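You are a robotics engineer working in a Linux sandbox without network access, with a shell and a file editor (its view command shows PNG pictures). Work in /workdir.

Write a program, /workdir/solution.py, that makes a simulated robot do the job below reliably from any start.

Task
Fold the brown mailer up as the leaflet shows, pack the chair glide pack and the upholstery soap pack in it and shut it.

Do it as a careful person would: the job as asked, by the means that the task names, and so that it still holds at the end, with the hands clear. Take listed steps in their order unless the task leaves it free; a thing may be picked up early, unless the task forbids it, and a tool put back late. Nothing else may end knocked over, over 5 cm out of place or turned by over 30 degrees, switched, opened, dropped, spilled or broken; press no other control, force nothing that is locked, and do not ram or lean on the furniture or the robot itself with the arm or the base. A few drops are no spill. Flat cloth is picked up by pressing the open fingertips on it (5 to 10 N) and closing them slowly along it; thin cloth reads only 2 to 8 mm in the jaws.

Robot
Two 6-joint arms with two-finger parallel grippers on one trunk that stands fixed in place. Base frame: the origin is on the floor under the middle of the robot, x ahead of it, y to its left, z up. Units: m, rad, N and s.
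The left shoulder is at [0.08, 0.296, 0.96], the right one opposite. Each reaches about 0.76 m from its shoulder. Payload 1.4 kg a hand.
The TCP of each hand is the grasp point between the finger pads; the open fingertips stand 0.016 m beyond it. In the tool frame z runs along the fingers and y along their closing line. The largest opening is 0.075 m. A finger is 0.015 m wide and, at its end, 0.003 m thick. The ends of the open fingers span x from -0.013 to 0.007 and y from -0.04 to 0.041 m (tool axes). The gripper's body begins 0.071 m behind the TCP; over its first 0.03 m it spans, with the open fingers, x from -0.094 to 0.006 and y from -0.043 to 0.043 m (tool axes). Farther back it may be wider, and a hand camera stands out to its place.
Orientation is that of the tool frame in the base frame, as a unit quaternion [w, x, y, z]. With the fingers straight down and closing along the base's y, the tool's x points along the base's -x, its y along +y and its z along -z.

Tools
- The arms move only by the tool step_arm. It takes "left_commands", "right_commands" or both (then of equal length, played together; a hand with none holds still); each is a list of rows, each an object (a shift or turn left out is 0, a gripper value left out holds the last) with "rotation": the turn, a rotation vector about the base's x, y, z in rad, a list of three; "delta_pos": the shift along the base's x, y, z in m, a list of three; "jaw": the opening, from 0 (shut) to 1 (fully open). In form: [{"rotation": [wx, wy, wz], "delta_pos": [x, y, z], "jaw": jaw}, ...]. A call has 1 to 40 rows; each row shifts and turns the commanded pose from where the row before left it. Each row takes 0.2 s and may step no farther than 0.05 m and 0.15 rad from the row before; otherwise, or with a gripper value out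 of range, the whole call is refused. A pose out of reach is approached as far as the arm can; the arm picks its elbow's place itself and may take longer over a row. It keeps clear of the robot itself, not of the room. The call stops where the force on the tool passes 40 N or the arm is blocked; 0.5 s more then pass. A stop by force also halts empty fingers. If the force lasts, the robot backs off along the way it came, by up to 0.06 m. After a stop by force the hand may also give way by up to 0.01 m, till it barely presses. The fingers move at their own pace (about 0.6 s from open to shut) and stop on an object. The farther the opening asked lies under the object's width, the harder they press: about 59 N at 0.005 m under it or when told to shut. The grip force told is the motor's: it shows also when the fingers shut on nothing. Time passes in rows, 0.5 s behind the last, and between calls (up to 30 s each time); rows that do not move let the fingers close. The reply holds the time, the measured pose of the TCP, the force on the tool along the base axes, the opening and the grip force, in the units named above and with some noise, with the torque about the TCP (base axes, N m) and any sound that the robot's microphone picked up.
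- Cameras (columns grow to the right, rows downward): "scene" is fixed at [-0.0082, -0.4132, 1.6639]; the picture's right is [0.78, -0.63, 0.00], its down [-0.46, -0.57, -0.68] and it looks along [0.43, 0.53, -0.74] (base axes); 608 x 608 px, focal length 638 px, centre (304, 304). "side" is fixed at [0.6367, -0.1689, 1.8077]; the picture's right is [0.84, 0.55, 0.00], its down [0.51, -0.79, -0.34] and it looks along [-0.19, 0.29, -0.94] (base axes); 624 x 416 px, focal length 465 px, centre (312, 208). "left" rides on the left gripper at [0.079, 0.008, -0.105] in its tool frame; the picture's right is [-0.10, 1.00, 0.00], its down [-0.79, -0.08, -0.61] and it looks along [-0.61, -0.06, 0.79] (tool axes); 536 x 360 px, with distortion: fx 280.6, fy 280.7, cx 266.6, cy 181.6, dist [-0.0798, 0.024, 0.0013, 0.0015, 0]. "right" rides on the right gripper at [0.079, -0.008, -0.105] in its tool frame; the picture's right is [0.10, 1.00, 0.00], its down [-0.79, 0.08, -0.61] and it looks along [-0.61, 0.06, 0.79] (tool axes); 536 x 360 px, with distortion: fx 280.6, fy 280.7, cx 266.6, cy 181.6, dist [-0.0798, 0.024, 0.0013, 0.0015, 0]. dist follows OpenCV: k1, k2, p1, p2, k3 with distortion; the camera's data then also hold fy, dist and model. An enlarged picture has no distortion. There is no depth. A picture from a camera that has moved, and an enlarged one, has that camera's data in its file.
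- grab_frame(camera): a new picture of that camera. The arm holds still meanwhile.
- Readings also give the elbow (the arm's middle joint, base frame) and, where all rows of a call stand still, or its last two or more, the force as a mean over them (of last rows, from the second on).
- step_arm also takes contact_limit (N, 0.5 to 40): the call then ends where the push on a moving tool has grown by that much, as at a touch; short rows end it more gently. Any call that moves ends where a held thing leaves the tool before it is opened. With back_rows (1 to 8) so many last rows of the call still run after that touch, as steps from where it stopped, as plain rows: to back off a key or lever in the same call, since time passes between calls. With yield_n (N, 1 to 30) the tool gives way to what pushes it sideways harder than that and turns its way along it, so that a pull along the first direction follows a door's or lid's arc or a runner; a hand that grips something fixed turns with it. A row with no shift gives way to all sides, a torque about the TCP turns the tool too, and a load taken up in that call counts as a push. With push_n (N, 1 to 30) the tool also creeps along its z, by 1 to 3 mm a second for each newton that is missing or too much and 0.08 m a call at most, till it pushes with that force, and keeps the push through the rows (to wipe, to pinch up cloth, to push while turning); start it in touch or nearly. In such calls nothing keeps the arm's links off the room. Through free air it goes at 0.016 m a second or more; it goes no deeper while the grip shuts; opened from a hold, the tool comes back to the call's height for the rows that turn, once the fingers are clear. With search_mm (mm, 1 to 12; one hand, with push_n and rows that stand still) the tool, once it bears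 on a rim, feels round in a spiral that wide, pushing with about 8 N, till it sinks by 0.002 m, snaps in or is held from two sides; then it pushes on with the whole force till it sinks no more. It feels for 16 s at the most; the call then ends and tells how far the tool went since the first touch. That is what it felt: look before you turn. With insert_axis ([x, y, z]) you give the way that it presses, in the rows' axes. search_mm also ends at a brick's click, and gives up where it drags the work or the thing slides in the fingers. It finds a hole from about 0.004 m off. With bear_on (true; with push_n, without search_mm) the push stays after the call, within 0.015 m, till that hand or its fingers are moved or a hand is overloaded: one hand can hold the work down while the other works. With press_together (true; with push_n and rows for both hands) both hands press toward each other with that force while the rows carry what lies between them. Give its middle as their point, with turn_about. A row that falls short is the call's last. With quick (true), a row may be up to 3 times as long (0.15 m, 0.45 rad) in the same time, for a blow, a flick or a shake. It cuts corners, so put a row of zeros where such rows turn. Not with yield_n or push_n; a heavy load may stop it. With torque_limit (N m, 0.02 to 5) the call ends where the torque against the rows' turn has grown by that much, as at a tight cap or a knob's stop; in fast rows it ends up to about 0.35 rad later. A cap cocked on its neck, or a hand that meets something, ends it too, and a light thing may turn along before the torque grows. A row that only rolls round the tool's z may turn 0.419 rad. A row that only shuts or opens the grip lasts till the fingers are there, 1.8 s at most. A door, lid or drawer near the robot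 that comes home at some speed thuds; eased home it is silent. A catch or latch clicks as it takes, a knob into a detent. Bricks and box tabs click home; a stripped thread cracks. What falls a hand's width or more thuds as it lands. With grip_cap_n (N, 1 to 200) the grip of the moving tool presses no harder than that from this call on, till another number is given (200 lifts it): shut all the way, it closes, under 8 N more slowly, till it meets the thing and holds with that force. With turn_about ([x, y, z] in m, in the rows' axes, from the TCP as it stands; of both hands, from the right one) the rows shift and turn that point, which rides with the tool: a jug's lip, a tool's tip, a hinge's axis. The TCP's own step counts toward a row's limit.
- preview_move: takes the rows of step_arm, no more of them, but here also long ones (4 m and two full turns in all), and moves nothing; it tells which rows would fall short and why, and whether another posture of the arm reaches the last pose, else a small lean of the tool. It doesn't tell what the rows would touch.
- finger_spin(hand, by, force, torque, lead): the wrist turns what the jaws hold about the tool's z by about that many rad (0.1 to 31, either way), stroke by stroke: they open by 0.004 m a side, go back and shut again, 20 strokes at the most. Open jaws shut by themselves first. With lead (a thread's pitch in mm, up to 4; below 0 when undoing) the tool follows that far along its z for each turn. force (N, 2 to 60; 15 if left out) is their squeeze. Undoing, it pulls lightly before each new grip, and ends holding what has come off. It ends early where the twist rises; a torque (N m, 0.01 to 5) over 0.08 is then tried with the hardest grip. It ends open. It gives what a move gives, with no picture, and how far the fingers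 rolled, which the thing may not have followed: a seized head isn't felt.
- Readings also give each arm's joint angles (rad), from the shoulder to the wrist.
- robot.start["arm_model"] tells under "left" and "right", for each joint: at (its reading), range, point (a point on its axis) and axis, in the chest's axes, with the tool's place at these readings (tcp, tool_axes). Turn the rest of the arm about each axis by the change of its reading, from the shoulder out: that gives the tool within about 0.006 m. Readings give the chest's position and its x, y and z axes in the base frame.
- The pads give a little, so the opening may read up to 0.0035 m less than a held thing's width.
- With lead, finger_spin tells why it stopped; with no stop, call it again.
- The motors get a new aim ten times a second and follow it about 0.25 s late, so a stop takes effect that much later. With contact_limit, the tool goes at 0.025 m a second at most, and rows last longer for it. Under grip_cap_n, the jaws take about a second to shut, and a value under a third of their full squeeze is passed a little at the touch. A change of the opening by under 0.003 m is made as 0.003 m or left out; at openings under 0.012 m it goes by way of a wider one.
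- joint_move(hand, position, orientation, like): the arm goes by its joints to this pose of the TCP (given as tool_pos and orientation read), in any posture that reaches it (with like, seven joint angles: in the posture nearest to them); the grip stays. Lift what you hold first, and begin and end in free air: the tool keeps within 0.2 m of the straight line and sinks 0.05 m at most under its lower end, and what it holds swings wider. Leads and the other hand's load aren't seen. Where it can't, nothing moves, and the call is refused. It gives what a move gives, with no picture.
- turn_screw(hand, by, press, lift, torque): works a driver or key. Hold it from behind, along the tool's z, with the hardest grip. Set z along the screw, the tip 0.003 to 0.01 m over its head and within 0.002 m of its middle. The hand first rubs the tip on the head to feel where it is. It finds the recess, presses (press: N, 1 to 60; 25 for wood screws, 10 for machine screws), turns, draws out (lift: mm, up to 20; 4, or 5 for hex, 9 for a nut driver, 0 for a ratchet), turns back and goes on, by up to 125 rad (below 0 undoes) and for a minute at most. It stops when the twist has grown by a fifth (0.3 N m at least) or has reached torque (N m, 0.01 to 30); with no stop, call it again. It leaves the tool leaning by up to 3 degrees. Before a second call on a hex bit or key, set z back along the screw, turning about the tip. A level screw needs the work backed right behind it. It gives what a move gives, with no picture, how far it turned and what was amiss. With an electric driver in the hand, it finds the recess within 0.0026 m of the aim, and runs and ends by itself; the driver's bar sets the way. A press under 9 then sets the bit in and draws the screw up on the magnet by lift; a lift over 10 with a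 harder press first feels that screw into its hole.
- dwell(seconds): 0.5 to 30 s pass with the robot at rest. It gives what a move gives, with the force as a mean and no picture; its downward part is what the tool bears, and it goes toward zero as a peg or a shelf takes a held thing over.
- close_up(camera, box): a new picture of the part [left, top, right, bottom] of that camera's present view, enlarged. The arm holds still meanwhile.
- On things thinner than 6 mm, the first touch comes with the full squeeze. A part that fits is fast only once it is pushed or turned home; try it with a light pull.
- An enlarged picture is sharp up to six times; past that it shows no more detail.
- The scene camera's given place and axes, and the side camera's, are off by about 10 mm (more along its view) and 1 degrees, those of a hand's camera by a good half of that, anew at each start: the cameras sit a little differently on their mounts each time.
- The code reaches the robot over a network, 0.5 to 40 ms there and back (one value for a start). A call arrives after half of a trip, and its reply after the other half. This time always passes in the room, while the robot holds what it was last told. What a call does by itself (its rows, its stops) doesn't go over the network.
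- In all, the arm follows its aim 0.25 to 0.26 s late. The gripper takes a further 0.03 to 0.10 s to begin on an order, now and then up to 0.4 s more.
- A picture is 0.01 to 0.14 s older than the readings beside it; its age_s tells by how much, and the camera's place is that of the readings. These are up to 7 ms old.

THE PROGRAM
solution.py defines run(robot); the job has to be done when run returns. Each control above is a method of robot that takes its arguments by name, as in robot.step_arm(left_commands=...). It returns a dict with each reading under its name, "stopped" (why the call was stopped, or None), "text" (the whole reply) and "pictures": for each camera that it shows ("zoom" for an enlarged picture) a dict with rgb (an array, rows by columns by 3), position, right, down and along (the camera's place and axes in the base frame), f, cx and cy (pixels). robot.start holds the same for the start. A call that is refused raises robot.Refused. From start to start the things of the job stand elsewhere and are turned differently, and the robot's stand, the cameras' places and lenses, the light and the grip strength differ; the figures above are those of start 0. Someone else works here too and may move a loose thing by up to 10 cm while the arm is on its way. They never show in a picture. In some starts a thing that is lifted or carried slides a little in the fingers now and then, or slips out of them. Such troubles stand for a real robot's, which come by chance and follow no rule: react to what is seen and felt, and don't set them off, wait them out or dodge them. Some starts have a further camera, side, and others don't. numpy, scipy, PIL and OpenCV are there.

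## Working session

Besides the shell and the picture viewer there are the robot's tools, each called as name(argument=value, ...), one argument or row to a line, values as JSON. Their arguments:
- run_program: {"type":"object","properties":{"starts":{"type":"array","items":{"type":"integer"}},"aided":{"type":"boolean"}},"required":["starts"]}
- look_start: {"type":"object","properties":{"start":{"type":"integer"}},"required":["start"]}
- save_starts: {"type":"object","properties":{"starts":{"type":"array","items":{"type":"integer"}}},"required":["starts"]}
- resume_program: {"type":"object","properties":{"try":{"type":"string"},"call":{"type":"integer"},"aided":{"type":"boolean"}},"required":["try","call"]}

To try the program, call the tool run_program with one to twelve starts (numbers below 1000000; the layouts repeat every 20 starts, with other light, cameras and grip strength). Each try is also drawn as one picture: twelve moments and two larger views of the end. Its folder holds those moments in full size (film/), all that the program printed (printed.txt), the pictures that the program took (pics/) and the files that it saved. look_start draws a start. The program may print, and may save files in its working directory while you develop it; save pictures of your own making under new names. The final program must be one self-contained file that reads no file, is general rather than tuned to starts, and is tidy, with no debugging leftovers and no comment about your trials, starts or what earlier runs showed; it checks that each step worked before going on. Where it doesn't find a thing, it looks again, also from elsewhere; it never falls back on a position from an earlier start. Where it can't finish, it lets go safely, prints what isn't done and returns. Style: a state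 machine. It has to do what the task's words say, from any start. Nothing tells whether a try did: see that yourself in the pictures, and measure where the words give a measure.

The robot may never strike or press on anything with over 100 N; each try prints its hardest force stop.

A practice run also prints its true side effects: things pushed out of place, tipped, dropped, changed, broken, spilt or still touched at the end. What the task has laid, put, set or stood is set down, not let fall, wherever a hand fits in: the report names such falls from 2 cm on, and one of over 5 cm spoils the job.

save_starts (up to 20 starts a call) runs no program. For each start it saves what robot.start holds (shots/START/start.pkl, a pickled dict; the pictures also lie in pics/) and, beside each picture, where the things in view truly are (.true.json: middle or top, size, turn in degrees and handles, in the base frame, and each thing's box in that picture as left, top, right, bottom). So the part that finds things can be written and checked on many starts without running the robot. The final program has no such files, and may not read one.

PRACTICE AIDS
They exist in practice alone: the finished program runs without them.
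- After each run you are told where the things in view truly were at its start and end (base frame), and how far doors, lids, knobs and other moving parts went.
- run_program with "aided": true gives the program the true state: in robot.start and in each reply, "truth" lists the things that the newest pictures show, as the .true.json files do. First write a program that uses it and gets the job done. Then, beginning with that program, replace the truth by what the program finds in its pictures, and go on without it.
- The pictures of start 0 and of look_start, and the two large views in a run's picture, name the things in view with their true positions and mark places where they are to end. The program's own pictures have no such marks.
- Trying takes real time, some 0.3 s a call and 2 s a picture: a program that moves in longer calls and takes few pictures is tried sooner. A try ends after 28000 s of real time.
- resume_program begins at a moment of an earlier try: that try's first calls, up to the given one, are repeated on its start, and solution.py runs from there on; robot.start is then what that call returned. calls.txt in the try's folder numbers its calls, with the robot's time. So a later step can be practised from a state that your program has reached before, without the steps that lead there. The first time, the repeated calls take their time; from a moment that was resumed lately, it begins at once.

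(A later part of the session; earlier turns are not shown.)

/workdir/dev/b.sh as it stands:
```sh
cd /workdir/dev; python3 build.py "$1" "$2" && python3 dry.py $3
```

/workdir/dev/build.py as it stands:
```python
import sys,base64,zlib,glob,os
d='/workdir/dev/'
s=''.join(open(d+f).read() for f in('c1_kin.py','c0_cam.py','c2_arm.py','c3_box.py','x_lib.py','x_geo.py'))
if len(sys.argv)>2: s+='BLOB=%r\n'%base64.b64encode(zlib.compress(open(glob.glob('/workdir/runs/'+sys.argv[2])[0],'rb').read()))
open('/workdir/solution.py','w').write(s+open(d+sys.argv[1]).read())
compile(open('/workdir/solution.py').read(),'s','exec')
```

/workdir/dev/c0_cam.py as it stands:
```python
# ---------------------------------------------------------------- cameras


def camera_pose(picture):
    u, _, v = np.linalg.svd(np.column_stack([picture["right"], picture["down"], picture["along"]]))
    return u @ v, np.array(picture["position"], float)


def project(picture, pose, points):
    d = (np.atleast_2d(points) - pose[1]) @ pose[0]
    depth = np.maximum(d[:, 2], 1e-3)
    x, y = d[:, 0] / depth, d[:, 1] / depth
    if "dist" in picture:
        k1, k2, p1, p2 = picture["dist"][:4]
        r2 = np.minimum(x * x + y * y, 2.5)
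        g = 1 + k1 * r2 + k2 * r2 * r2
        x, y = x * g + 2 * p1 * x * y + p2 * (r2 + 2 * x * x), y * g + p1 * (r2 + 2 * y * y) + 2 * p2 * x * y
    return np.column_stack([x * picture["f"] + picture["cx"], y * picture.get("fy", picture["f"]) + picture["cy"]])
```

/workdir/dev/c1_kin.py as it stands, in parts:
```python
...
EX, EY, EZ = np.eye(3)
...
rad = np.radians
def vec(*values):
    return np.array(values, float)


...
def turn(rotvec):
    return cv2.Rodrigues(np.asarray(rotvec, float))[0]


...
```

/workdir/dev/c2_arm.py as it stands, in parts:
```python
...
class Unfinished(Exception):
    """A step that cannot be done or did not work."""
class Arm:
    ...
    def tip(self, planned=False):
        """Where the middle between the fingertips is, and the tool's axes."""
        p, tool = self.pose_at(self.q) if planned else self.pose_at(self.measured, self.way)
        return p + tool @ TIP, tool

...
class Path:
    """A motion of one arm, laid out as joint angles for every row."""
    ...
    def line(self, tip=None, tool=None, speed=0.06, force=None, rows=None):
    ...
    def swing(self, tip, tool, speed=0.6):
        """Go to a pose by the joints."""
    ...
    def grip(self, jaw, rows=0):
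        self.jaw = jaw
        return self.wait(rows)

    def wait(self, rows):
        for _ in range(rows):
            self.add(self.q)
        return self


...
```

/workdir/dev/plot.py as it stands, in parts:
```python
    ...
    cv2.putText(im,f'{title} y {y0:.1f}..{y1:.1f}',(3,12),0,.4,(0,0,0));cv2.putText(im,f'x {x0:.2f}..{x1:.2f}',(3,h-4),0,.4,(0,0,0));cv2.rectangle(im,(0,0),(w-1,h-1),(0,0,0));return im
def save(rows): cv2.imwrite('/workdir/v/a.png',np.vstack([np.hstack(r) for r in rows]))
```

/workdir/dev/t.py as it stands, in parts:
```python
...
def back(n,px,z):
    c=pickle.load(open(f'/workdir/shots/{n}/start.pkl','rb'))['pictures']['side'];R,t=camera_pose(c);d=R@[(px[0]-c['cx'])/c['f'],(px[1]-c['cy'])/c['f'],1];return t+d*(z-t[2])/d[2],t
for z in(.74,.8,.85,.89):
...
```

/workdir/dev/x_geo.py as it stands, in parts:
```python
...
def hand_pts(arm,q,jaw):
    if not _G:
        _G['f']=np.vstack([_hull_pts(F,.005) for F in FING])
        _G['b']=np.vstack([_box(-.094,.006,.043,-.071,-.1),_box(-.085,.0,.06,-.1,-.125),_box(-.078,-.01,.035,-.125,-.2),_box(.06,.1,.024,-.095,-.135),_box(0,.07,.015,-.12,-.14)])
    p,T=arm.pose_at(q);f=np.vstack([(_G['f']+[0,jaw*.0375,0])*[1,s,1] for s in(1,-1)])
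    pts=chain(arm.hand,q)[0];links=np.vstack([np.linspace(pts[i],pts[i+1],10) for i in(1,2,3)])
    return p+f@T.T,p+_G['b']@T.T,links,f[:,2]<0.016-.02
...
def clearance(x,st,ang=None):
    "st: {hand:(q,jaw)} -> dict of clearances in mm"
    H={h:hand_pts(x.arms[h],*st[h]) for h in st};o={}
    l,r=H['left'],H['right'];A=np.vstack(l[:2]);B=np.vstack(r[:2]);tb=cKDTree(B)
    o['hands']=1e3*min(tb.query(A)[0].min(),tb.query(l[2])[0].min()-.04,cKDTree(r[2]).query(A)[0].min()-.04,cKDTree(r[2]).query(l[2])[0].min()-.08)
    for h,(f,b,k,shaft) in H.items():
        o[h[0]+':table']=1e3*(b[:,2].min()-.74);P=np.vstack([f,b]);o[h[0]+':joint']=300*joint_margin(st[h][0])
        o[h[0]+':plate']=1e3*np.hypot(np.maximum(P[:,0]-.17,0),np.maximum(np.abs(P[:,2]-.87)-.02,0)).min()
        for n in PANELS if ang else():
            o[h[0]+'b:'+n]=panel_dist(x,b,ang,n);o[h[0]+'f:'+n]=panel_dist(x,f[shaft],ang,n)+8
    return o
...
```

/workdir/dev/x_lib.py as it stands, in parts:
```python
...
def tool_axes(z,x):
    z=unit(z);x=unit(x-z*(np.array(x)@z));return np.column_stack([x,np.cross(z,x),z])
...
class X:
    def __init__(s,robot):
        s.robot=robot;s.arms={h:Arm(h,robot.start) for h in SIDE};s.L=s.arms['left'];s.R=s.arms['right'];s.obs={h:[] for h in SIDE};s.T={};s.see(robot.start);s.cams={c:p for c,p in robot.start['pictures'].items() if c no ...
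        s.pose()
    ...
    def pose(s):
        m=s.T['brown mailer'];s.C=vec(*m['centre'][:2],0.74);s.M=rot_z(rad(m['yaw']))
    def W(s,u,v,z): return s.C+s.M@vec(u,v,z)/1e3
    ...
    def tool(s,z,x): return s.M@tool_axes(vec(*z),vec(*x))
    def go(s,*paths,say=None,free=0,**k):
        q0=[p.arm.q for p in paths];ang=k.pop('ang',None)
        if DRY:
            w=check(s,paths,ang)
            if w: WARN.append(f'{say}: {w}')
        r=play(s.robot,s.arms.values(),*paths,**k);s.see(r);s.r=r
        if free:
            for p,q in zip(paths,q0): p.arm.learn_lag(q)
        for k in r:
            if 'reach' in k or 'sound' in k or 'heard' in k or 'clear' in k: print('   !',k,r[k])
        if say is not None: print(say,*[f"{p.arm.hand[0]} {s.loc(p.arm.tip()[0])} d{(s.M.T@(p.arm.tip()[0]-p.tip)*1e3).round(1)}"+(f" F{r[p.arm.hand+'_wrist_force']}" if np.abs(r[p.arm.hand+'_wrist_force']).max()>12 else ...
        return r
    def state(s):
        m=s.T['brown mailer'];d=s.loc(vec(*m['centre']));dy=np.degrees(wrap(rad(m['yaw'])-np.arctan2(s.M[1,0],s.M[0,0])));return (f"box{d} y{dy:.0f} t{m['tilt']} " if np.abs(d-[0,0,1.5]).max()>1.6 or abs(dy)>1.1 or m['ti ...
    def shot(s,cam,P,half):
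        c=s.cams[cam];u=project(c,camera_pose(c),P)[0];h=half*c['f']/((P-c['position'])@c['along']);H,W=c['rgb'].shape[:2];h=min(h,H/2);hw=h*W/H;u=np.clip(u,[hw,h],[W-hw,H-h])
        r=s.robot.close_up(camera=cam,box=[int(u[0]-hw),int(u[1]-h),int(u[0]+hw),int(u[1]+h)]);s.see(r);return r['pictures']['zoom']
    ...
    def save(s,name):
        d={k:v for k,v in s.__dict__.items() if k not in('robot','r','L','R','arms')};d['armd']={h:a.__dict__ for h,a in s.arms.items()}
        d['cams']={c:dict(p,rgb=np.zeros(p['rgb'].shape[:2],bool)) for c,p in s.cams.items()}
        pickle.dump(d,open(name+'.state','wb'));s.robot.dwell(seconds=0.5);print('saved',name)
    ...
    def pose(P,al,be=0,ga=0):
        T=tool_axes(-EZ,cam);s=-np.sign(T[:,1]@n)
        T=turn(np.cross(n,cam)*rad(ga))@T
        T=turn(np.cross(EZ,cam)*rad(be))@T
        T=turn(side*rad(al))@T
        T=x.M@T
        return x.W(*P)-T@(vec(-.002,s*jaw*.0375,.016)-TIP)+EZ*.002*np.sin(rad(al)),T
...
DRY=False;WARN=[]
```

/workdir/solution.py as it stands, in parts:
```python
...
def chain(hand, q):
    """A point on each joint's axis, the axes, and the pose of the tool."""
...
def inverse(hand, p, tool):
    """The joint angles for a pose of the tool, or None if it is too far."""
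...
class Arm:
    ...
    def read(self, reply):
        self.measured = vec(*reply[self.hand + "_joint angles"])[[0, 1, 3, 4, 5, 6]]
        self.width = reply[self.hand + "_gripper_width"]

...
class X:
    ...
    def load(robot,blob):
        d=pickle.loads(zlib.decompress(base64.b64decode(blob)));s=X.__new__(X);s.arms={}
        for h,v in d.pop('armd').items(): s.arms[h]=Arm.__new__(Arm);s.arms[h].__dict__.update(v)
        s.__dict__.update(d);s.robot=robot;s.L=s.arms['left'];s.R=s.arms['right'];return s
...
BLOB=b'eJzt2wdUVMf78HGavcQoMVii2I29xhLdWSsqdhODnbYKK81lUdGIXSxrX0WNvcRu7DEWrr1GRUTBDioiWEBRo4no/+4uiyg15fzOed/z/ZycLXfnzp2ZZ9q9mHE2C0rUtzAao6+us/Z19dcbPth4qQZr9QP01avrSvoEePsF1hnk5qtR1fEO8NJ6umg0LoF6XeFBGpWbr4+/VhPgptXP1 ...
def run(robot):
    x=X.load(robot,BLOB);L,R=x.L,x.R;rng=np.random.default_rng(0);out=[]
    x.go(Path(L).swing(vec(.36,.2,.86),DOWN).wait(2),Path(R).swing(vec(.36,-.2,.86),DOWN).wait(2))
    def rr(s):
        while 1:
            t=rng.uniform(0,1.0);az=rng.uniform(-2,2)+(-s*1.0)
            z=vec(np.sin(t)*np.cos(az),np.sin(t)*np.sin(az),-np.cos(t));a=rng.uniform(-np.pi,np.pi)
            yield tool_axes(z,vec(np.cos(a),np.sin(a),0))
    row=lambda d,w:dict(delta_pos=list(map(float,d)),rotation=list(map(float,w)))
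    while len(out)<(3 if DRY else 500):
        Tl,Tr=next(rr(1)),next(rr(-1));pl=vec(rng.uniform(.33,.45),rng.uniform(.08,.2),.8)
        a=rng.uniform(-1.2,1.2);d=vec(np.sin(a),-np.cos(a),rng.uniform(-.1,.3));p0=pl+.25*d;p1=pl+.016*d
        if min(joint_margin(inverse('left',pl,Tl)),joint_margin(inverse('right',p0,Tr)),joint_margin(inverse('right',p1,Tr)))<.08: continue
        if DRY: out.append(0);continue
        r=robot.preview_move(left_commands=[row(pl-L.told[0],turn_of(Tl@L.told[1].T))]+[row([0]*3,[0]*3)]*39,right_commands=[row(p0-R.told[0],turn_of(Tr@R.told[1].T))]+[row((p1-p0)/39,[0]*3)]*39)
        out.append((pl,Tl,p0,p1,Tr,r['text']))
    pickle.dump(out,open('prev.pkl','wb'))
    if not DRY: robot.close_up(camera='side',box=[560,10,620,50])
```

resume_program(
  try="019_start9",
  call=36,
)

```text
start 9: the program ran to its end; ended at 118 s after 502 calls; force stops 0; side effects: none; picture: runs/026_start9/film.png
truly, at the start (base frame, m): brown mailer middle [0.471, 0.198, 0.742], turned -90.0 degrees; chair glide pack middle [0.703, -0.254, 0.749], turned -159.0 degrees; brown mailer inside top [0.475, 0.198, 0.743], turned -90.0 degrees; upholstery soap pack middle [0.686, -0.116, 0.749], turned -6.0 degrees; green cloth middle [0.403, 0.527, 0.763], its own corners [[0.314, 0.554, 0.742], [0.399, 0.488, 0.741], [0.333, 0.481, 0.747], [0.495, 0.652, 0.745]], 22% lying open; brown mailer left front ear middle [0.385, 0.313, 0.742], turned to -0.0 degrees (shut 90.0, open 0.0); brown mailer left inner wall middle [0.472, 0.392, 0.741], turned to 0.0 degrees (shut 90.0, open 0.0); white tray middle [0.435, -0.235, 0.752], turned -90.0 degrees; brown mailer left wall top middle [0.471, 0.357, 0.742], turned to 0.0 degrees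 (shut 90.0, open 0.0); teal lint roller middle [0.55, 0.455, 0.832], turned -90.0 degrees; brown mailer left outer wall middle [0.471, 0.323, 0.742], turned to -0.0 degrees (shut 90.0, open 0.0); sticky roll middle [0.55, 0.555, 0.79], turned -90.0 degrees; brown mailer front wall middle [0.383, 0.198, 0.742], turned to 0.0 degrees (shut 90.0, open 0.0); brown mailer left back ear middle [0.558, 0.312, 0.742], turned to 0.0 degrees (shut 90.0, open 0.0); clear cover middle [0.635, 0.525, 0.8], turned -90.0 degrees
truly, at the end (base frame, m): brown mailer middle [0.471, 0.198, 0.742], turned -90.0 degrees; chair glide pack middle [0.703, -0.254, 0.749], turned -159.0 degrees; brown mailer inside top [0.475, 0.198, 0.743], turned -90.0 degrees; upholstery soap pack middle [0.686, -0.116, 0.749], turned -6.0 degrees; brown mailer front wall middle [0.383, 0.198, 0.742], turned to 0.0 degrees (shut 90.0, open 0.0); white tray middle [0.435, -0.235, 0.752], turned -90.0 degrees; brown mailer left front ear middle [0.385, 0.313, 0.742], turned to -0.0 degrees (shut 90.0, open 0.0); brown mailer right front ear middle [0.384, 0.083, 0.742], turned to 0.0 degrees (shut 90.0, open 0.0); brown mailer left outer wall middle [0.471, 0.323, 0.742], turned to -0.0 degrees (shut 90.0, open 0.0); brown mailer right outer wall middle [0.47, 0.073, 0.742], turned to 0.0 degrees (shut 90.0, open 0.0); brown mailer left wall top middle [0.471, 0.357, 0.742], turned to 0.0 degrees (shut 90.0, open 0.0); brown mailer right wall top middle [0.47, 0.038, 0.742], turned to 0.0 degrees (shut 90.0, open 0.0); brown mailer back wall middle [0.559, 0.197, 0.742], turned to 0.0 degrees (shut 90.0, open 0.0); brown mailer left inner wall middle [0.472, 0.392, 0.741], turned to 0.0 degrees (shut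 90.0, open 0.0); brown mailer right inner wall middle [0.47, 0.003, 0.742], turned to 0.0 degrees (shut 90.0, open 0.0); brown mailer left back ear middle [0.558, 0.312, 0.742], turned to 0.0 degrees (shut 90.0, open 0.0)
truly, parts that move: brown mailer left front ear turns from 90 (shut) to 0 (open) degrees: -0 at the start, -0 to -0 on the way, -0 at the end; brown mailer left inner wall turns from 90 (shut) to 0 (open) degrees: 0 at the start, 0 to 0 on the way, 0 at the end; brown mailer left wall top turns from 90 (shut) to 0 (open) degrees: 0 at the start, 0 to 0 on the way, 0 at the end; brown mailer left outer wall turns from 90 (shut) to 0 (open) degrees: -0 at the start, -0 to -0 on the way, -0 at the end; brown mailer front wall turns from 90 (shut) to 0 (open) degrees: 0 at the start, 0 to 0 on the way, 0 at the end; brown mailer left back ear turns from 90 (shut) to 0 (open) degrees: 0 at the start, 0 to 0 on the way, 0 at the end; brown mailer back wall turns from 90 (shut) to 0 (open) degrees: 0 at the start, 0 to 0 on the way, 0 at the end; brown mailer right outer wall turns from 90 (shut) to 0 (open) degrees: 0 at the start, 0 to 0 on the way, 0 at the end
```

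```bash
cd /workdir/dev; cp ../runs/026_start9/prev.pkl .; cat > fitcol.py <<'EOF'
import pickle,re,sys,collections
g={};exec(open('/workdir/solution.py').read(),g);globals().update(g)
D=pickle.load(open('prev.pkl','rb'))
print(D[1][5][:500])
print(collections.Counter(re.sub(r'[\d.]+','#',d[5])[:110] for d in D).most_common(6))
EOF
python3 fitcol.py
```

```text
right hand would fall short: row 40 (row 40: the arm would meet the other arm; short by 0.006 m and 0.0 rad; no clear posture reaches the last pose from here; it does with the tool turned by [-0.017, -0.524, -0.017] rad about the base axes)
[('every row is in reach', 145), ('right hand would fall short: row #, #, #, #, #, #, #, #, #, #, #, #, #, #, #, #, #, #, #, #, #, #, #, #, #, #,', 92), ('right hand would fall short: row #, #, #, #, # (row #: the arm would meet the other arm; short by # m and # ra', 13), ('right hand would fall short: row #, #, #, #, #, #, #, #, #, #, #, #, #, #, #, #, #, # (row #: the arm would me', 13), ('right hand would fall short: row #, #, #, #, #, #, #, #, #, #, #, #, #, #, #, #, #, #, #, #, #, #, #, #, # (ro', 12), ('right hand would fall short: row #, #, #, #, #, #, #, #, #, #, #, #, #, #, #, #, #, #, #, #, #, # (row #: the ', 12)]
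```

```bash
cd /workdir/dev; cat > fitcol.py <<'EOF'
import pickle,re,sys,collections
g={};exec(open('/workdir/solution.py').read(),g);globals().update(g)
from scipy.optimize import least_squares
D=pickle.load(open('prev.pkl','rb'));S=[]
for pl,Tl,p0,p1,Tr,t in D:
    if 'left hand' in t: continue
    m=re.search(r'row (\d+)',t)
    if m and (int(m[1])<3 or 'other arm' not in t): continue
    f=(int(m[1])-1.5)/39 if m else 1
    pr=p0+f*(p1-p0);ql,qr=inverse('left',pl,Tl),inverse('right',pr,Tr)
    if qr is None: continue
    S.append((pl,Tl,pr,Tr,chain('left',ql)[0],chain('right',qr)[0],bool(m)))
pl,Tl,pr,Tr,Jl,Jr,hit=map(np.array,zip(*S));print(len(S),hit.sum())
def sph(p,T,J,w):
    C=[];Rr=[]
    for k in range(NC):
        a=w[k*7:k*7+7]
        for f in np.linspace(0,1,5): C.append(p+T@(a[:3]+f*(a[3:6]-a[:3])));Rr.append(a[6])
    for i,r in((3,w[-2]),(2,w[-1])):
        for f in np.linspace(0,1,3 if i==3 else 8): C.append(J[:,i]+f*(J[:,i+1]-J[:,i]));Rr.append(r)
    return np.stack(C,1),np.array(Rr)
def dist(w,arg=False):
    A,ra=sph(pl,Tl,Jl,w);B,rb=sph(pr,Tr,Jr,w);d=(np.linalg.norm(A[:,:,None]-B[:,None],axis=3)-ra[:,None]-rb)
    return d.reshape(len(d),-1).min(1)
best=None;rng=np.random.default_rng(0);NC=4
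for it in range(4):
    w0=np.r_[-.044,-.04,-.1,-.044,.04,-.1,.045, -.044,0,-.09,-.044,0,-.17,.04, .079,0,-.105,.03,0,-.12,.03, -.01,0,-.03,-.04,0,-.07,.015, .04,.04];w0=w0+rng.normal(0,.008,len(w0))*(it>0)
    r=least_squares(lambda w:np.r_[np.where(hit,dist(w),np.minimum(dist(w),0))*1e3,(w-w0)*50],w0,loss='soft_l1',f_scale=3,max_nfev=30)
    if best is None or r.cost<best.cost: best=r
w=best.x;print((w[:-2].reshape(-1,7)*1e3).round(),w[-2:]);d=dist(w)*1e3;print(np.percentile(d[hit],[1,5,25,50,75,95,99]).round(1),np.sort(d[~hit])[:8].round())
EOF
time python3 fitcol.py
```

```text
384 239
[[ -63.  -25. -182.  -45.   16. -133.   44.]
 [ -14.   -5. -133.  -83.    2. -197.   40.]
 [ 138.  -12.  -88.   46.   48. -146.  -27.]
 [  -2.   15.  -47.  -86.   -4.  -45.    7.]] [0.0627 0.0272]
[-27.2 -15.6  -4.3   0.6   4.5  15.2  27.6] [-27. -24. -18. -15. -14. -13.  -9.  -7.]
real	4m14.049s
user	3m1.809s
sys	1m23.359s
```

```bash
cd /workdir/dev; export OMP_NUM_THREADS=1; sed -i '/^def sph/,$d' fitcol.py; cat >> fitcol.py <<'EOF'
class A:
    def __init__(s,h): s.hand=h
    def pose_at(s,q): return chain(s.hand,q)[2:]
o=[]
for i in range(len(S)):
    l=hand_pts(A('left'),inverse('left',pl[i],Tl[i]),0);r=hand_pts(A('right'),inverse('right',pr[i],Tr[i]),0)
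    P=np.vstack(l[:2]);Q=np.vstack(r[:2]);d,j=cKDTree(Q).query(P);k=d.argmin()
    o.append(np.r_[d[k],cKDTree(r[1]).query(l[1])[0].min(),min(cKDTree(Q).query(l[2])[0].min(),cKDTree(P).query(r[2])[0].min())-.04,(P[k]-pl[i])@Tl[i],(Q[j[k]]-pr[i])@Tr[i]]*1e3)
o=np.array(o);h=o[hit];print(np.percentile(h[:,0],[1,5,25,50,75,90,95,99]).round(),np.percentile(np.minimum(h[:,0],h[:,2]),[1,5,25,50,75,90,95,99]).round(),np.percentile(o[~hit,0],[5,50,95]).round())
print(h[np.argsort(-np.minimum(h[:,0],h[:,2]))[:14]].round().astype(int))
EOF
python3 fitcol.py
```

```text
384 239
[ 0.  0.  1.  1.  2. 12. 17. 30.] [-28. -18.   0.   1.   2.  10.  17.  30.] [0. 1. 1.]
[[  35   35   42  -10   35 -200  -78   35 -200]
 [  34   34   37  -59  -60 -125  -59  -60 -100]
 [  31   31   38  -78   19 -200  -85  -60 -100]
 [  28   28   39  -58   43  -71  -85   60 -125]
 [  27   27   39   93  -24  -95  -85  -60 -125]
 [  27   27   25  -78   27 -167    0   60 -125]
 [  29   29   23  -33   35 -200  -94   43  -71]
 [  22   22   39  -85  -60 -125  -30   43  -71]
 [  22   22   38  -85  -49 -123    0   60 -100]
 [  22   22   62  -94   43  -71  -85  -60 -100]
 [  20   20   24  -78  -35 -183    0  -60 -125]
 [  17   17   29  -78  -35 -192  -85  -60 -116]
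 [  17   17   27  -53  -60 -116  -16  -43  -71]
 [  16   16   37  -94   32 -100    0   60 -100]]
```

```bash
cd /workdir/dev; export OMP_NUM_THREADS=1; sed -i '/^class A/,$d' fitcol.py; cat >> fitcol.py <<'EOF'
best=[]
for z0 in(-.05,-.07,-.09,-.11):
  for xo in(-.03,-.044):
    f=lambda p,T,J:np.concatenate([np.stack([p+T@vec(xo,0,z) for z in np.linspace(z0,-.166,6)],1),np.stack([J[:,4]+k*(J[:,3]-J[:,4]) for k in(.5,1)],1)],1)
    d=np.linalg.norm(f(pl,Tl,Jl)[:,:,None]-f(pr,Tr,Jr)[:,None],axis=3).reshape(len(S),-1).min(1)*1e3
    print(z0,xo,np.percentile(d[hit],[5,25,50,75,95,100]).round(),np.percentile(d[~hit],[0,5,25]).round())
EOF
python3 fitcol.py
```

```text
384 239
-0.05 -0.03 [ 50.  81.  99. 119. 144. 176.] [25. 35. 58.]
-0.05 -0.044 [ 44.  80.  97. 122. 142. 191.] [ 9. 29. 63.]
-0.07 -0.03 [ 65.  89. 105. 122. 147. 182.] [43. 53. 72.]
-0.07 -0.044 [ 54.  88. 103. 125. 143. 200.] [26. 44. 78.]
-0.09 -0.03 [ 79.  96. 112. 127. 149. 191.] [62. 68. 88.]
-0.09 -0.044 [ 68.  96. 109. 127. 148. 209.] [44. 61. 93.]
-0.11 -0.03 [ 92. 105. 118. 133. 159. 200.] [ 72.  86. 103.]
-0.11 -0.044 [ 85. 105. 116. 130. 155. 218.] [ 63.  79. 108.]
```

```bash
cd /workdir; python3 - <<'EOF'
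import json,glob
for n in range(20):
    T={}
    for f in glob.glob(f'shots/{n}/pics/*.true.json'):
        for t in json.load(open(f))['things']: T[t['name']]=t
    c=lambda k:(T[k]['centre'][:2] if k in T else None)
    print(n,c('brown mailer'),int(T['brown mailer']['yaw']),'tray',c('white tray'),'roll',c('teal lint roller'),'G',c('chair glide pack'),'S',c('upholstery soap pack'))
EOF
```

```text
0 [0.347, 0.242] -117 tray None roll None G [0.566, -0.201] S [0.547, -0.024]
1 [0.411, 0.241] -68 tray None roll None G [0.586, -0.086] S [0.65, -0.194]
2 [0.246, 0.178] -94 tray None roll None G [0.518, -0.243] S [0.508, -0.078]
3 [0.337, 0.144] -59 tray None roll None G [0.479, -0.332] S [0.568, -0.197]
4 [0.264, 0.28] -92 tray None roll None G [0.519, -0.232] S [0.48, -0.055]
5 [0.246, 0.151] -70 tray None roll None G [0.492, -0.226] S [0.689, -0.064]
6 [0.311, 0.258] -100 tray [0.285, -0.135] roll None G [0.517, -0.069] S [0.504, -0.188]
7 [0.466, 0.191] -80 tray None roll None G [0.639, -0.245] S [0.63, -0.114]
8 [0.298, 0.15] -83 tray None roll None G [0.54, -0.163] S [0.444, -0.12]
9 [0.471, 0.198] -90 tray [0.435, -0.235] roll [0.55, 0.455] G [0.703, -0.254] S [0.686, -0.116]
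10 [0.357, 0.26] -91 tray None roll None G [0.608, -0.143] S [0.599, -0.032]
11 [0.389, 0.154] -112 tray None roll None G [0.614, -0.17] S [0.597, -0.261]
12 [0.314, 0.168] -96 tray None roll None G [0.506, -0.251] S [0.527, -0.11]
13 [0.3, 0.205] -87 tray None roll None G [0.518, -0.265] S [0.525, -0.076]
14 [0.314, 0.233] -125 tray None roll None G [0.588, -0.175] S [0.453, -0.119]
15 [0.37, 0.292] -54 tray None roll None G [0.593, -0.093] S [0.514, -0.017]
16 [0.298, 0.176] -76 tray [0.285, -0.235] roll None G [0.513, -0.279] S [0.475, -0.137]
17 [0.331, 0.293] -73 tray None roll None G [0.559, -0.031] S [0.54, -0.196]
18 [0.347, 0.141] -60 tray None roll None G [0.639, -0.157] S [0.511, -0.151]
19 [0.32, 0.158] -70 tray None roll None G [0.486, -0.12] S [0.612, -0.172]
```

```bash
cd /workdir; cat > dev/rect.py <<'EOF'
import pickle,cv2,numpy as np,sys
g={};exec(open('/workdir/dev/c1_kin.py').read()+open('/workdir/dev/c0_cam.py').read(),g);globals().update(g)
ims=[]
xs=np.arange(.85,.1,-.003);ys=np.arange(.68,-.38,-.003);Xg,Yg=np.meshgrid(xs,ys,indexing='ij')
for n in range(20):
    s=pickle.load(open(f'/workdir/shots/{n}/start.pkl','rb'));c=s['pictures'].get('side',s['pictures']['scene'])
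    u=project(c,camera_pose(c),np.c_[Xg.ravel(),Yg.ravel(),np.full(Xg.size,.74)]).reshape(*Xg.shape,2).astype('f4')
    im=cv2.remap(c['rgb'][...,::-1].copy(),u[...,0],u[...,1],1);im=np.clip(im*(120/np.median(im[im>0])),0,255).astype('u1')
    for x in(.2,.4,.6):
        for y in(-.2,0,.2,.4): cv2.circle(im,(int((.68-y)/.003),int((.85-x)/.003)),2,(0,0,255),-1)
    cv2.putText(im,str(n),(3,18),0,.6,(0,255,255),2);ims.append(im)
cv2.imwrite('/workdir/v/a.png',np.vstack([np.hstack(ims[i:i+4]) for i in range(0,20,4)]))
EOF
python3 dev/rect.py
```

```text
(no output)
```

View /workdir/v/a.png

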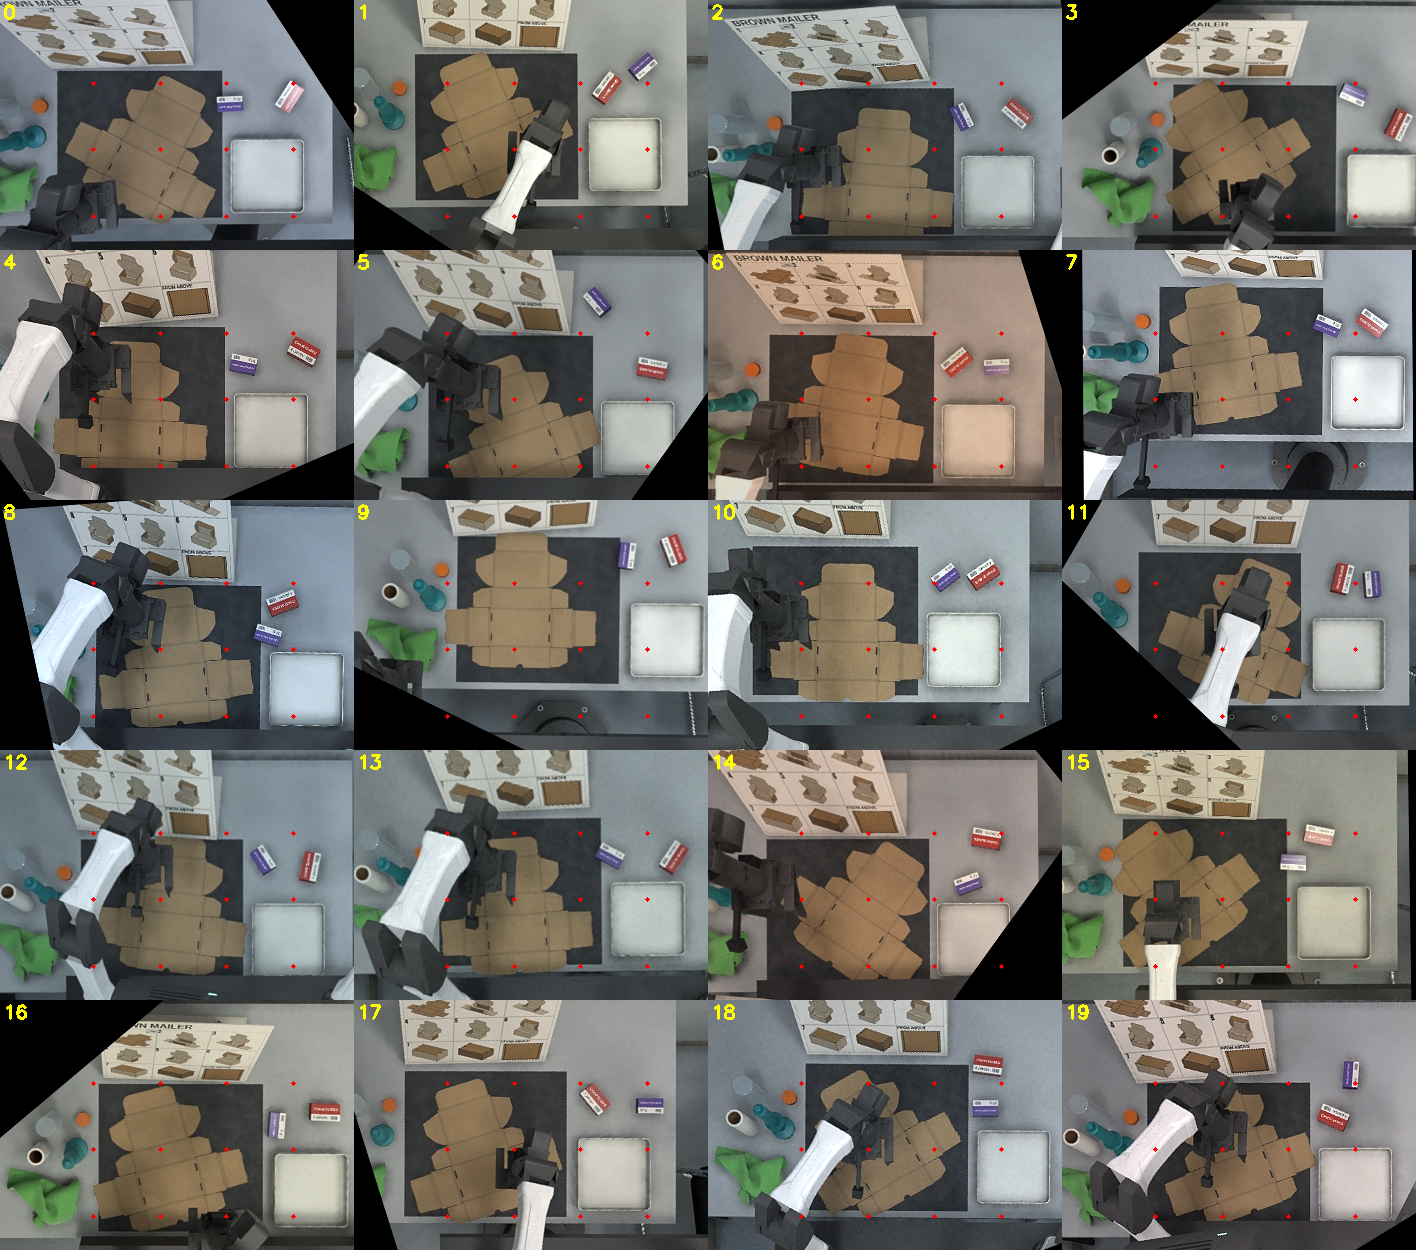

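```bash
cd /workdir/dev; python3 - <<'EOF'
s=open('x_lib.py').read()
s=s.replace("        for k in r:\n            if 'reach' in k or 'sound' in k or 'heard' in k or 'clear' in k: print('   !',k,r[k])\n","        for k in r:\n            if 'reach' in k or 'sound' in k or 'heard' in k or 'clear' in k: print('   !',k,r[k])\n        if any('reach' in k for k in r): raise Unfinished('short')\n")
s+='''
def pad(x,P,T,n,jaw):
    "tip middle for which the pad that faces n has its end at P"
    s=-np.sign(T[:,1]@(x.M@vec(*n)));return x.W(*P)-T[:,1]*s*jaw*.0375
def hold(x,arm,u,v,z,cam=(0,-1,0),f=15):
    T=x.tool(z,cam);x.go(Path(arm).grip(0).swing(x.W(u,v,45),T).wait(2),free=1)
    x.go(Path(arm).line(x.W(u,v,3)).line(force=[0,0,-f],rows=3).wait(1))
def unhold(x,arm,h=.04):
    p=Path(arm).line(force=[0,0,0],rows=2);x.go(p.line(p.tip+EZ*h))
def look(x,u=0,v=40,h=.3): x.shot('side',x.W(u,v,0),h)
def guarded(f):
    def run(robot):
        x=X.load(robot,BLOB)
        try: f(x,x.L,x.R)
        except Unfinished as e:
            if DRY: raise
            print('UNFINISHED',e,x.state());look(x)
    return run
'''
open('x_lib.py','w').write(s)
s=open('x_geo.py').read().replace("tb.query(A)[0].min(),","tb.query(A)[0].min(),cKDTree(r[1]).query(l[1])[0].min()-.02,")
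open('x_geo.py','w').write(s)
EOF
cat > e9.py <<'EOF'
@guarded
def run(x,L,R):
    hold(x,L,-45,0,(.2,.1,-1))
    J=.6;T=x.tool((-.04,.15,-1),(0,-1,0));P=lambda u,z:pad(x,(u,0,z),T,(-1,0,0),J);F=lambda f,d=0:x.M@[-f,0,-d]
    x.go(Path(R).grip(J).swing(P(229,50),T).wait(2),free=1)
    x.go(Path(R).line(P(229,8)).line(P(228,0),force=F(0,2),rows=4).line(P(224,0),force=F(3,2),rows=6).wait(2),say='in')
    for a,b in((0,20),(20,40),(40,65),(65,95)):
        p=Path(R)
        for t in np.linspace(a,b,6)[1:]: p.line(P(160+63*np.cos(rad(t)),60*np.sin(rad(min(t,60)))),force=F(3),rows=1)
        x.go(p.wait(2),say=b)
    x.go(Path(R).line(P(158,25),force=F(2)).wait(2),say='down')
    x.go(Path(R).grip(0).line(x.W(161,0,25),force=F(0),rows=4).wait(5),say='pinch');print(R.width)
    look(x)
    unhold(x,L,.08)
    p=Path(R).line(x.W(161,0,28));x.go(p.line(p.tip+vec(-.07,-.05,0),speed=.05).line(p.tip-EZ*.003).wait(2),say='moved')
    x.go(Path(R).grip(.9,4),say='open');p=Path(R);x.go(p.line(p.tip+EZ*.07).wait(1),say='free')
    look(x);x.pose();x.save('moved')
EOF
./b.sh e9.py '019*/cal.state'
```

```text
in r [202.    0.2   1.3] d[0.5 0.2 0.4] 
20 r [197.7  -0.4  20. ] d[ 1.  -0.4 -1.5] 
40 r [186.3   0.2  39.9] d[0.5 0.2 0.4] 
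65 r [164.6   0.3  53.3] d[0.4 0.3 0.5] 

  File "solution.py", line 538, in run
    try: f(x,x.L,x.R)
         ~^^^^^^^^^^^
  File "solution.py", line 592, in run
    for t in np.linspace(a,b,6)[1:]: p.line(P(160+63*np.cos(rad(t)),60*np.sin(rad(min(t,60)))),force=F(3),rows=1)
                                     ~~~~~~^^^^^^^^^^^^^^^^^^^^^^^^^^^^^^^^^^^^^^^^^^^^^^^^^^^^^^^^^^^^^^^^^^^^^^
  File "solution.py", line 283, in line
    raise Unfinished(f"a place is out of the {self.arm.hand} hand's reach: {tip} {q}")
Unfinished: a place is out of the right hand's reach: [0.471  0.0463 0.7929] [0.6978 1.3334 0.3423 1.2754 1.6561 0.6847]
```

resume_program(
  try="019_start9",
  call=36,
  aided=true,
)

```text
start 9: the program ran to its end; ended at 109 s after 8 calls; force stops 0; side effects: mailer is still touched; picture: runs/027_start9/film.png
truly, at the start (base frame, m): brown mailer middle [0.471, 0.198, 0.742], turned -90.0 degrees; chair glide pack middle [0.703, -0.254, 0.749], turned -159.0 degrees; brown mailer inside top [0.475, 0.198, 0.743], turned -90.0 degrees; upholstery soap pack middle [0.686, -0.116, 0.749], turned -6.0 degrees; green cloth middle [0.403, 0.527, 0.763], its own corners [[0.314, 0.554, 0.742], [0.399, 0.488, 0.741], [0.333, 0.481, 0.747], [0.495, 0.652, 0.745]], 22% lying open; brown mailer left front ear middle [0.385, 0.313, 0.742], turned to -0.0 degrees (shut 90.0, open 0.0); brown mailer left inner wall middle [0.472, 0.392, 0.741], turned to 0.0 degrees (shut 90.0, open 0.0); white tray middle [0.435, -0.235, 0.752], turned -90.0 degrees; brown mailer left wall top middle [0.471, 0.357, 0.742], turned to 0.0 degrees (shut 90.0, open 0.0); teal lint roller middle [0.55, 0.455, 0.832], turned -90.0 degrees; brown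 mailer left outer wall middle [0.471, 0.323, 0.742], turned to -0.0 degrees (shut 90.0, open 0.0); sticky roll middle [0.55, 0.555, 0.79], turned -90.0 degrees; brown mailer front wall middle [0.383, 0.198, 0.742], turned to 0.0 degrees (shut 90.0, open 0.0); brown mailer left back ear middle [0.558, 0.312, 0.742], turned to 0.0 degrees (shut 90.0, open 0.0); clear cover middle [0.635, 0.525, 0.8], turned -90.0 degrees
truly, at the end (base frame, m): brown mailer middle [0.471, 0.198, 0.741], turned -90.0 degrees; chair glide pack middle [0.703, -0.254, 0.749], turned -159.0 degrees; brown mailer inside top [0.475, 0.198, 0.743], turned -90.0 degrees; upholstery soap pack middle [0.686, -0.116, 0.749], turned -6.0 degrees; brown mailer right wall top middle [0.47, 0.038, 0.742], turned to -0.1 degrees (shut 90.0, open 0.0); brown mailer right outer wall middle [0.47, 0.073, 0.742], turned to 0.5 degrees (shut 90.0, open 0.0); brown mailer left outer wall middle [0.471, 0.323, 0.742], turned to 0.1 degrees (shut 90.0, open 0.0); brown mailer right inner wall middle [0.47, 0.004, 0.742], turned to 0.1 degrees (shut 90.0, open 0.0); brown mailer front wall middle [0.383, 0.198, 0.742], turned to 0.2 degrees (shut 90.0, open 0.0); brown mailer left front ear middle [0.385, 0.313, 0.742], turned to 0.0 degrees (shut 90.0, open 0.0); brown mailer back wall middle [0.559, 0.197, 0.742], turned to 0.0 degrees (shut 90.0, open 0.0); brown mailer left wall top middle [0.471, 0.358, 0.742], turned to 0.0 degrees (shut 90.0, open 0.0); brown mailer right front ear middle [0.384, 0.083, 0.742], turned to 0.0 degrees (shut 90.0, open 0.0); brown mailer left back ear middle [0.558, 0.312, 0.742], turned to 0.0 degrees (shut 90.0, open 0.0); brown mailer right back ear middle [0.557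, 0.082, 0.742], turned to -0.0 degrees (shut 90.0, open 0.0); brown mailer left inner wall middle [0.472, 0.392, 0.742], turned to 0.0 degrees (shut 90.0, open 0.0)
truly, parts that move: brown mailer left front ear turns from 90 (shut) to 0 (open) degrees: -0 at the start, -0 to -0 on the way, 0 at the end; brown mailer left inner wall turns from 90 (shut) to 0 (open) degrees: 0 at the start, 0 to 0 on the way, 0 at the end; brown mailer left wall top turns from 90 (shut) to 0 (open) degrees: 0 at the start, 0 to 0 on the way, 0 at the end; brown mailer left outer wall turns from 90 (shut) to 0 (open) degrees: -0 at the start, -0 to 0.1 on the way, 0.1 at the end; brown mailer front wall turns from 90 (shut) to 0 (open) degrees: 0 at the start, 0 to 0.2 on the way, 0.2 at the end; brown mailer left back ear turns from 90 (shut) to 0 (open) degrees: 0 at the start, 0 to 0 on the way, 0 at the end; brown mailer back wall turns from 90 (shut) to 0 (open) degrees: 0 at the start, 0 to 0 on the way, 0 at the end; brown mailer right outer wall turns from 90 (shut) to 0 (open) degrees: 0 at the start, 0 to 7.9 on the way, 0.5 at the end
in r [199.1  -1.9   3.9] d[-2.4 -1.9  3. ] 
20 r [197.9  -1.9  19.7] d[ 1.2 -1.9 -1.7] ro=4.2 rt=3.0 ri=2.7
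40 r [191.2  -2.   40.9] d[ 5.4 -2.   1.4] ro=7.9 rt=9.4 ri=8.8
65 r [146.    3.3  57.9] d[-18.1   3.3   5. ] ro=0.5
UNFINISHED a place is out of the right hand's reach: [0.471  0.0463 0.7929] [0.6978 1.3334 0.3423 1.2754 1.6561 0.6847] ro=0.5
```

```bash
cd /workdir/dev; cat > e9.py <<'EOF'
@guarded
def run(x,L,R):
    hold(x,L,-45,0,(.2,.1,-1))
    J=.6;T=x.tool((-.08,.36,-1),(0,-1,0));dz=0;P=lambda u,z:pad(x,(u,0,z+dz),T,(-1,0,0),J);F=lambda f,d=0:x.M@[-f,0,-d]
    x.go(Path(R).grip(J).swing(P(229,50),T).wait(2),free=1)
    x.go(Path(R).line(P(229,8)).line(P(228,0),force=F(0,2.5),rows=4).line(P(224,0),force=F(3,2),rows=6).wait(2),say='in')
    dz=(R.tip()[0]-P(224,0))[2]*1e3
    x.go(Path(R).line(P(223,22),force=F(3),rows=5).wait(1),say='up')
    x.go(Path(R).line(P(223,13),force=F(2),rows=5).line(P(230,13),force=F(0),rows=5).wait(1),say='off')
    x.go(Path(R).line(P(228,0),force=F(0,2),rows=5).line(P(223,0),force=F(3,1),rows=6).wait(1),say='in')
    for a,b in((0,20),(20,40),(40,65),(65,95)):
        p=Path(R)
        for t in np.linspace(a,b,6)[1:]: p.line(P(160+63*np.cos(rad(t)),56*np.sin(rad(min(t,60)))),force=F(3),rows=1)
        x.go(p.wait(2),say=b)
    x.go(Path(R).line(P(158,25),force=F(2)).wait(2),say='down')
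    x.go(Path(R).grip(0).line(x.W(161,0,25),force=F(0),rows=4).wait(5),say='pinch');print(R.width)
    look(x)
    unhold(x,L,.08)
    p=Path(R).line(x.W(161,0,28));x.go(p.line(p.tip+vec(-.07,-.05,0),speed=.05).line(p.tip-EZ*.003).wait(2),say='moved')
    x.go(Path(R).grip(.9,4),say='open');p=Path(R);x.go(p.line(p.tip+EZ*.07).wait(1),say='free')
    look(x);x.pose();x.save('moved')
EOF
cat > b.sh <<'EOF'
cd /workdir/dev; export OMP_NUM_THREADS=1; python3 build.py "$1" "$2" && python3 dry.py $3
EOF
./b.sh e9.py '019*/cal.state'
```

```text
dry ok 39 s
```

resume_program(
  try="019_start9",
  call=36,
  aided=true,
)

```text
start 9: the program ran to its end; ended at 132 s after 20 calls; force stops 0; side effects: none; picture: runs/028_start9/film.png
truly, at the start (base frame, m): brown mailer middle [0.471, 0.198, 0.742], turned -90.0 degrees; chair glide pack middle [0.703, -0.254, 0.749], turned -159.0 degrees; brown mailer inside top [0.475, 0.198, 0.743], turned -90.0 degrees; upholstery soap pack middle [0.686, -0.116, 0.749], turned -6.0 degrees; green cloth middle [0.403, 0.527, 0.763], its own corners [[0.314, 0.554, 0.742], [0.399, 0.488, 0.741], [0.333, 0.481, 0.747], [0.495, 0.652, 0.745]], 22% lying open; brown mailer left front ear middle [0.385, 0.313, 0.742], turned to -0.0 degrees (shut 90.0, open 0.0); brown mailer left inner wall middle [0.472, 0.392, 0.741], turned to 0.0 degrees (shut 90.0, open 0.0); white tray middle [0.435, -0.235, 0.752], turned -90.0 degrees; brown mailer left wall top middle [0.471, 0.357, 0.742], turned to 0.0 degrees (shut 90.0, open 0.0); teal lint roller middle [0.55, 0.455, 0.832], turned -90.0 degrees; brown mailer left outer wall middle [0.471, 0.323, 0.742], turned to -0.0 degrees (shut 90.0, open 0.0);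 sticky roll middle [0.55, 0.555, 0.79], turned -90.0 degrees; brown mailer front wall middle [0.383, 0.198, 0.742], turned to 0.0 degrees (shut 90.0, open 0.0); brown mailer left back ear middle [0.558, 0.312, 0.742], turned to 0.0 degrees (shut 90.0, open 0.0); clear cover middle [0.635, 0.525, 0.8], turned -90.0 degrees
truly, at the end (base frame, m): brown mailer middle [0.41, 0.157, 0.742], turned -92.0 degrees; chair glide pack middle [0.703, -0.254, 0.749], turned -159.0 degrees; brown mailer inside top [0.414, 0.157, 0.743], turned -92.0 degrees; upholstery soap pack middle [0.686, -0.116, 0.749], turned -6.0 degrees; brown mailer right inner wall middle [0.404, -0.023, 0.771], turned to 6.9 degrees (shut 90.0, open 0.0); brown mailer left back ear middle [0.5, 0.269, 0.742], turned to 0.1 degrees (shut 90.0, open 0.0); brown mailer right wall top middle [0.405, -0.001, 0.744], turned to 45.0 degrees (shut 90.0, open 0.0); brown mailer left outer wall middle [0.414, 0.282, 0.742], turned to 0.0 degrees (shut 90.0, open 0.0); brown mailer right outer wall middle [0.406, 0.032, 0.742], turned to 0.3 degrees (shut 90.0, open 0.0); brown mailer left wall top middle [0.415, 0.317, 0.742], turned to 0.0 degrees (shut 90.0, open 0.0); brown mailer back wall middle [0.498, 0.154, 0.742], turned to -0.2 degrees (shut 90.0, open 0.0); brown mailer right front ear middle [0.319, 0.045, 0.742], turned to 0.0 degrees (shut 90.0, open 0.0); brown mailer left inner wall middle [0.416, 0.351, 0.742], turned to 0.0 degrees (shut 90.0, open 0.0); brown mailer left lid wing middle [0.588, 0.257, 0.742], turned to 0.0 degrees (shut 90.0, open 0.0); brown mailer right back ear middle [0.493, 0.04, 0.742], turned to 0.0 degrees (shut 90.0, open 0.0); brown mailer left front ear middle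 [0.327, 0.275, 0.742], turned to 0.0 degrees (shut 90.0, open 0.0)
truly, parts that move: brown mailer left front ear turns from 90 (shut) to 0 (open) degrees: -0 at the start, -0 to -0 on the way, 0 at the end; brown mailer left inner wall turns from 90 (shut) to 0 (open) degrees: 0 at the start, 0 to 0 on the way, 0 at the end; brown mailer left wall top turns from 90 (shut) to 0 (open) degrees: 0 at the start, 0 to 0 on the way, 0 at the end; brown mailer left outer wall turns from 90 (shut) to 0 (open) degrees: -0 at the start, -0 to 0.1 on the way, 0 at the end; brown mailer front wall turns from 90 (shut) to 0 (open) degrees: 0 at the start, 0 to 0.2 on the way, 0.2 at the end; brown mailer left back ear turns from 90 (shut) to 0 (open) degrees: 0 at the start, 0 to 0.1 on the way, 0.1 at the end; brown mailer back wall turns from 90 (shut) to 0 (open) degrees: 0 at the start, -0.3 to 0 on the way, -0.2 at the end; brown mailer right outer wall turns from 90 (shut) to 0 (open) degrees: 0 at the start, -0.2 to 6.7 on the way, 0.3 at the end
in r [204.4  -4.8   4.1] d[ 2.8 -4.8  2.3] 
up r [199.1  -3.9  21.1] d[-1.5 -3.9 -4.9] ro=4.5 rt=2.6 ri=2.3
off r [205.7  -0.8  15.6] d[-1.8 -0.8 -1.5] ro=0.6 rt=1.2 ri=1.2
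in r [199.2  -5.9   5.6] d[-1.4 -5.9  1.6] ri=0.4
20 r [199.2  -5.6  17.5] d[ 2.4 -5.6 -5.7] ro=3.6 rt=2.1 ri=1.8
40 r [195.2  -5.6  34.4] d[ 9.4 -5.6 -5.7] ro=6.6 rt=7.0 ri=6.5
65 r [175.3  -4.   54. ] d[11.1 -4.   1.4] rt=32.3 ri=19.8
95 r [125.    2.1  57.9] d[-7.1  2.1  5.3] ro=6.7 rt=78.5 ri=18.3
down r [134.2   1.6  34. ] d[-1.4  1.6  4.9] rt=76.0 ri=12.2
pinch r [158.6   2.4  34.7] d[-2.4  2.4  9.7] rt=74.7 ri=9.8
0.002
moved r [203.5 -61.3  34.9] d[-7.5  8.7  9.9] box[ 43. -61.   2.] y-1 t1 B=-0.3 rt=72.5 ri=10.8
open r [208.8 -68.7  25.3] d[-2.2  1.3  0.3] box[ 41. -61.   2.] y-2 t0 ro=0.3 rt=45.0 ri=6.9
free r [210.6 -70.2  94.2] d[-0.4 -0.2 -0.8] box[ 41. -61.   2.] y-2 t0 ro=0.3 rt=45.0 ri=6.9
saved moved
```

```bash
cd /workdir/dev; grep -n dwell ../runs/028_start9/calls.txt | tail -1; cat > e10.py <<'EOF'
@guarded
def run(x,L,R):
    hold(x,L,-50,-20,(.4,.2,-1),f=10)
    T=x.tool((0,.25,-1),(0,-1,0))
    x.go(Path(R).grip(0).line(x.W(165,0,70),T).line(x.W(175,0,30)).line(x.W(200,0,15)).line(x.W(205,0,2),force=[0,0,-3]).wait(3),say='flat')
    x.go(Path(R).line(x.W(205,0,60),force=[0,0,0]).wait(3),say='free')
    J=.4;T=x.M@turn(vec(0,1,0)*rad(45))@turn(EX*rad(25))@tool_axes(-EZ,-EY);dz=0;P=lambda u,z,v=190:pad(x,(u,v,z+dz),T,(-1,0,0),J);F=lambda f,d=0:x.M@[-f,0,-d]
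    print(x.M.T@T[:,2])
    x.go(Path(R).grip(J).swing(P(143,50),T).wait(2),free=1)
    x.go(Path(R).line(P(143,8)).line(P(142,0),force=F(0,2),rows=4).line(P(136,0),force=F(2,1.5),rows=6).wait(2),say='in')
    dz=(R.tip()[0]-P(136,0))[2]*1e3
    x.go(Path(R).line(P(135,22),force=F(1.5),rows=6).wait(1),say='up')
    x.go(Path(R).line(P(136,13),force=F(1),rows=5).line(P(143,13),force=F(0),rows=5).wait(1),say='off')
    x.go(Path(R).line(P(141,0),force=F(0,1),rows=5).line(P(130,0),force=F(0,.5),rows=6).wait(1),say='under')
    for a,b in((0,10),(10,25),(25,45),(45,70),(70,100)):
        p=Path(R)
        for t in np.linspace(a,b,6)[1:]: p.line(P(max(100,130-1.5*t),133*np.sin(rad(t)),56.5+133*np.cos(rad(t))),force=F(0),rows=1)
        x.go(p.wait(2),say=b)
    look(x)
EOF
./b.sh e10.py '028*/moved.state'
```

```text
56:56 131.8 s dwell
dry ok 34 s
```

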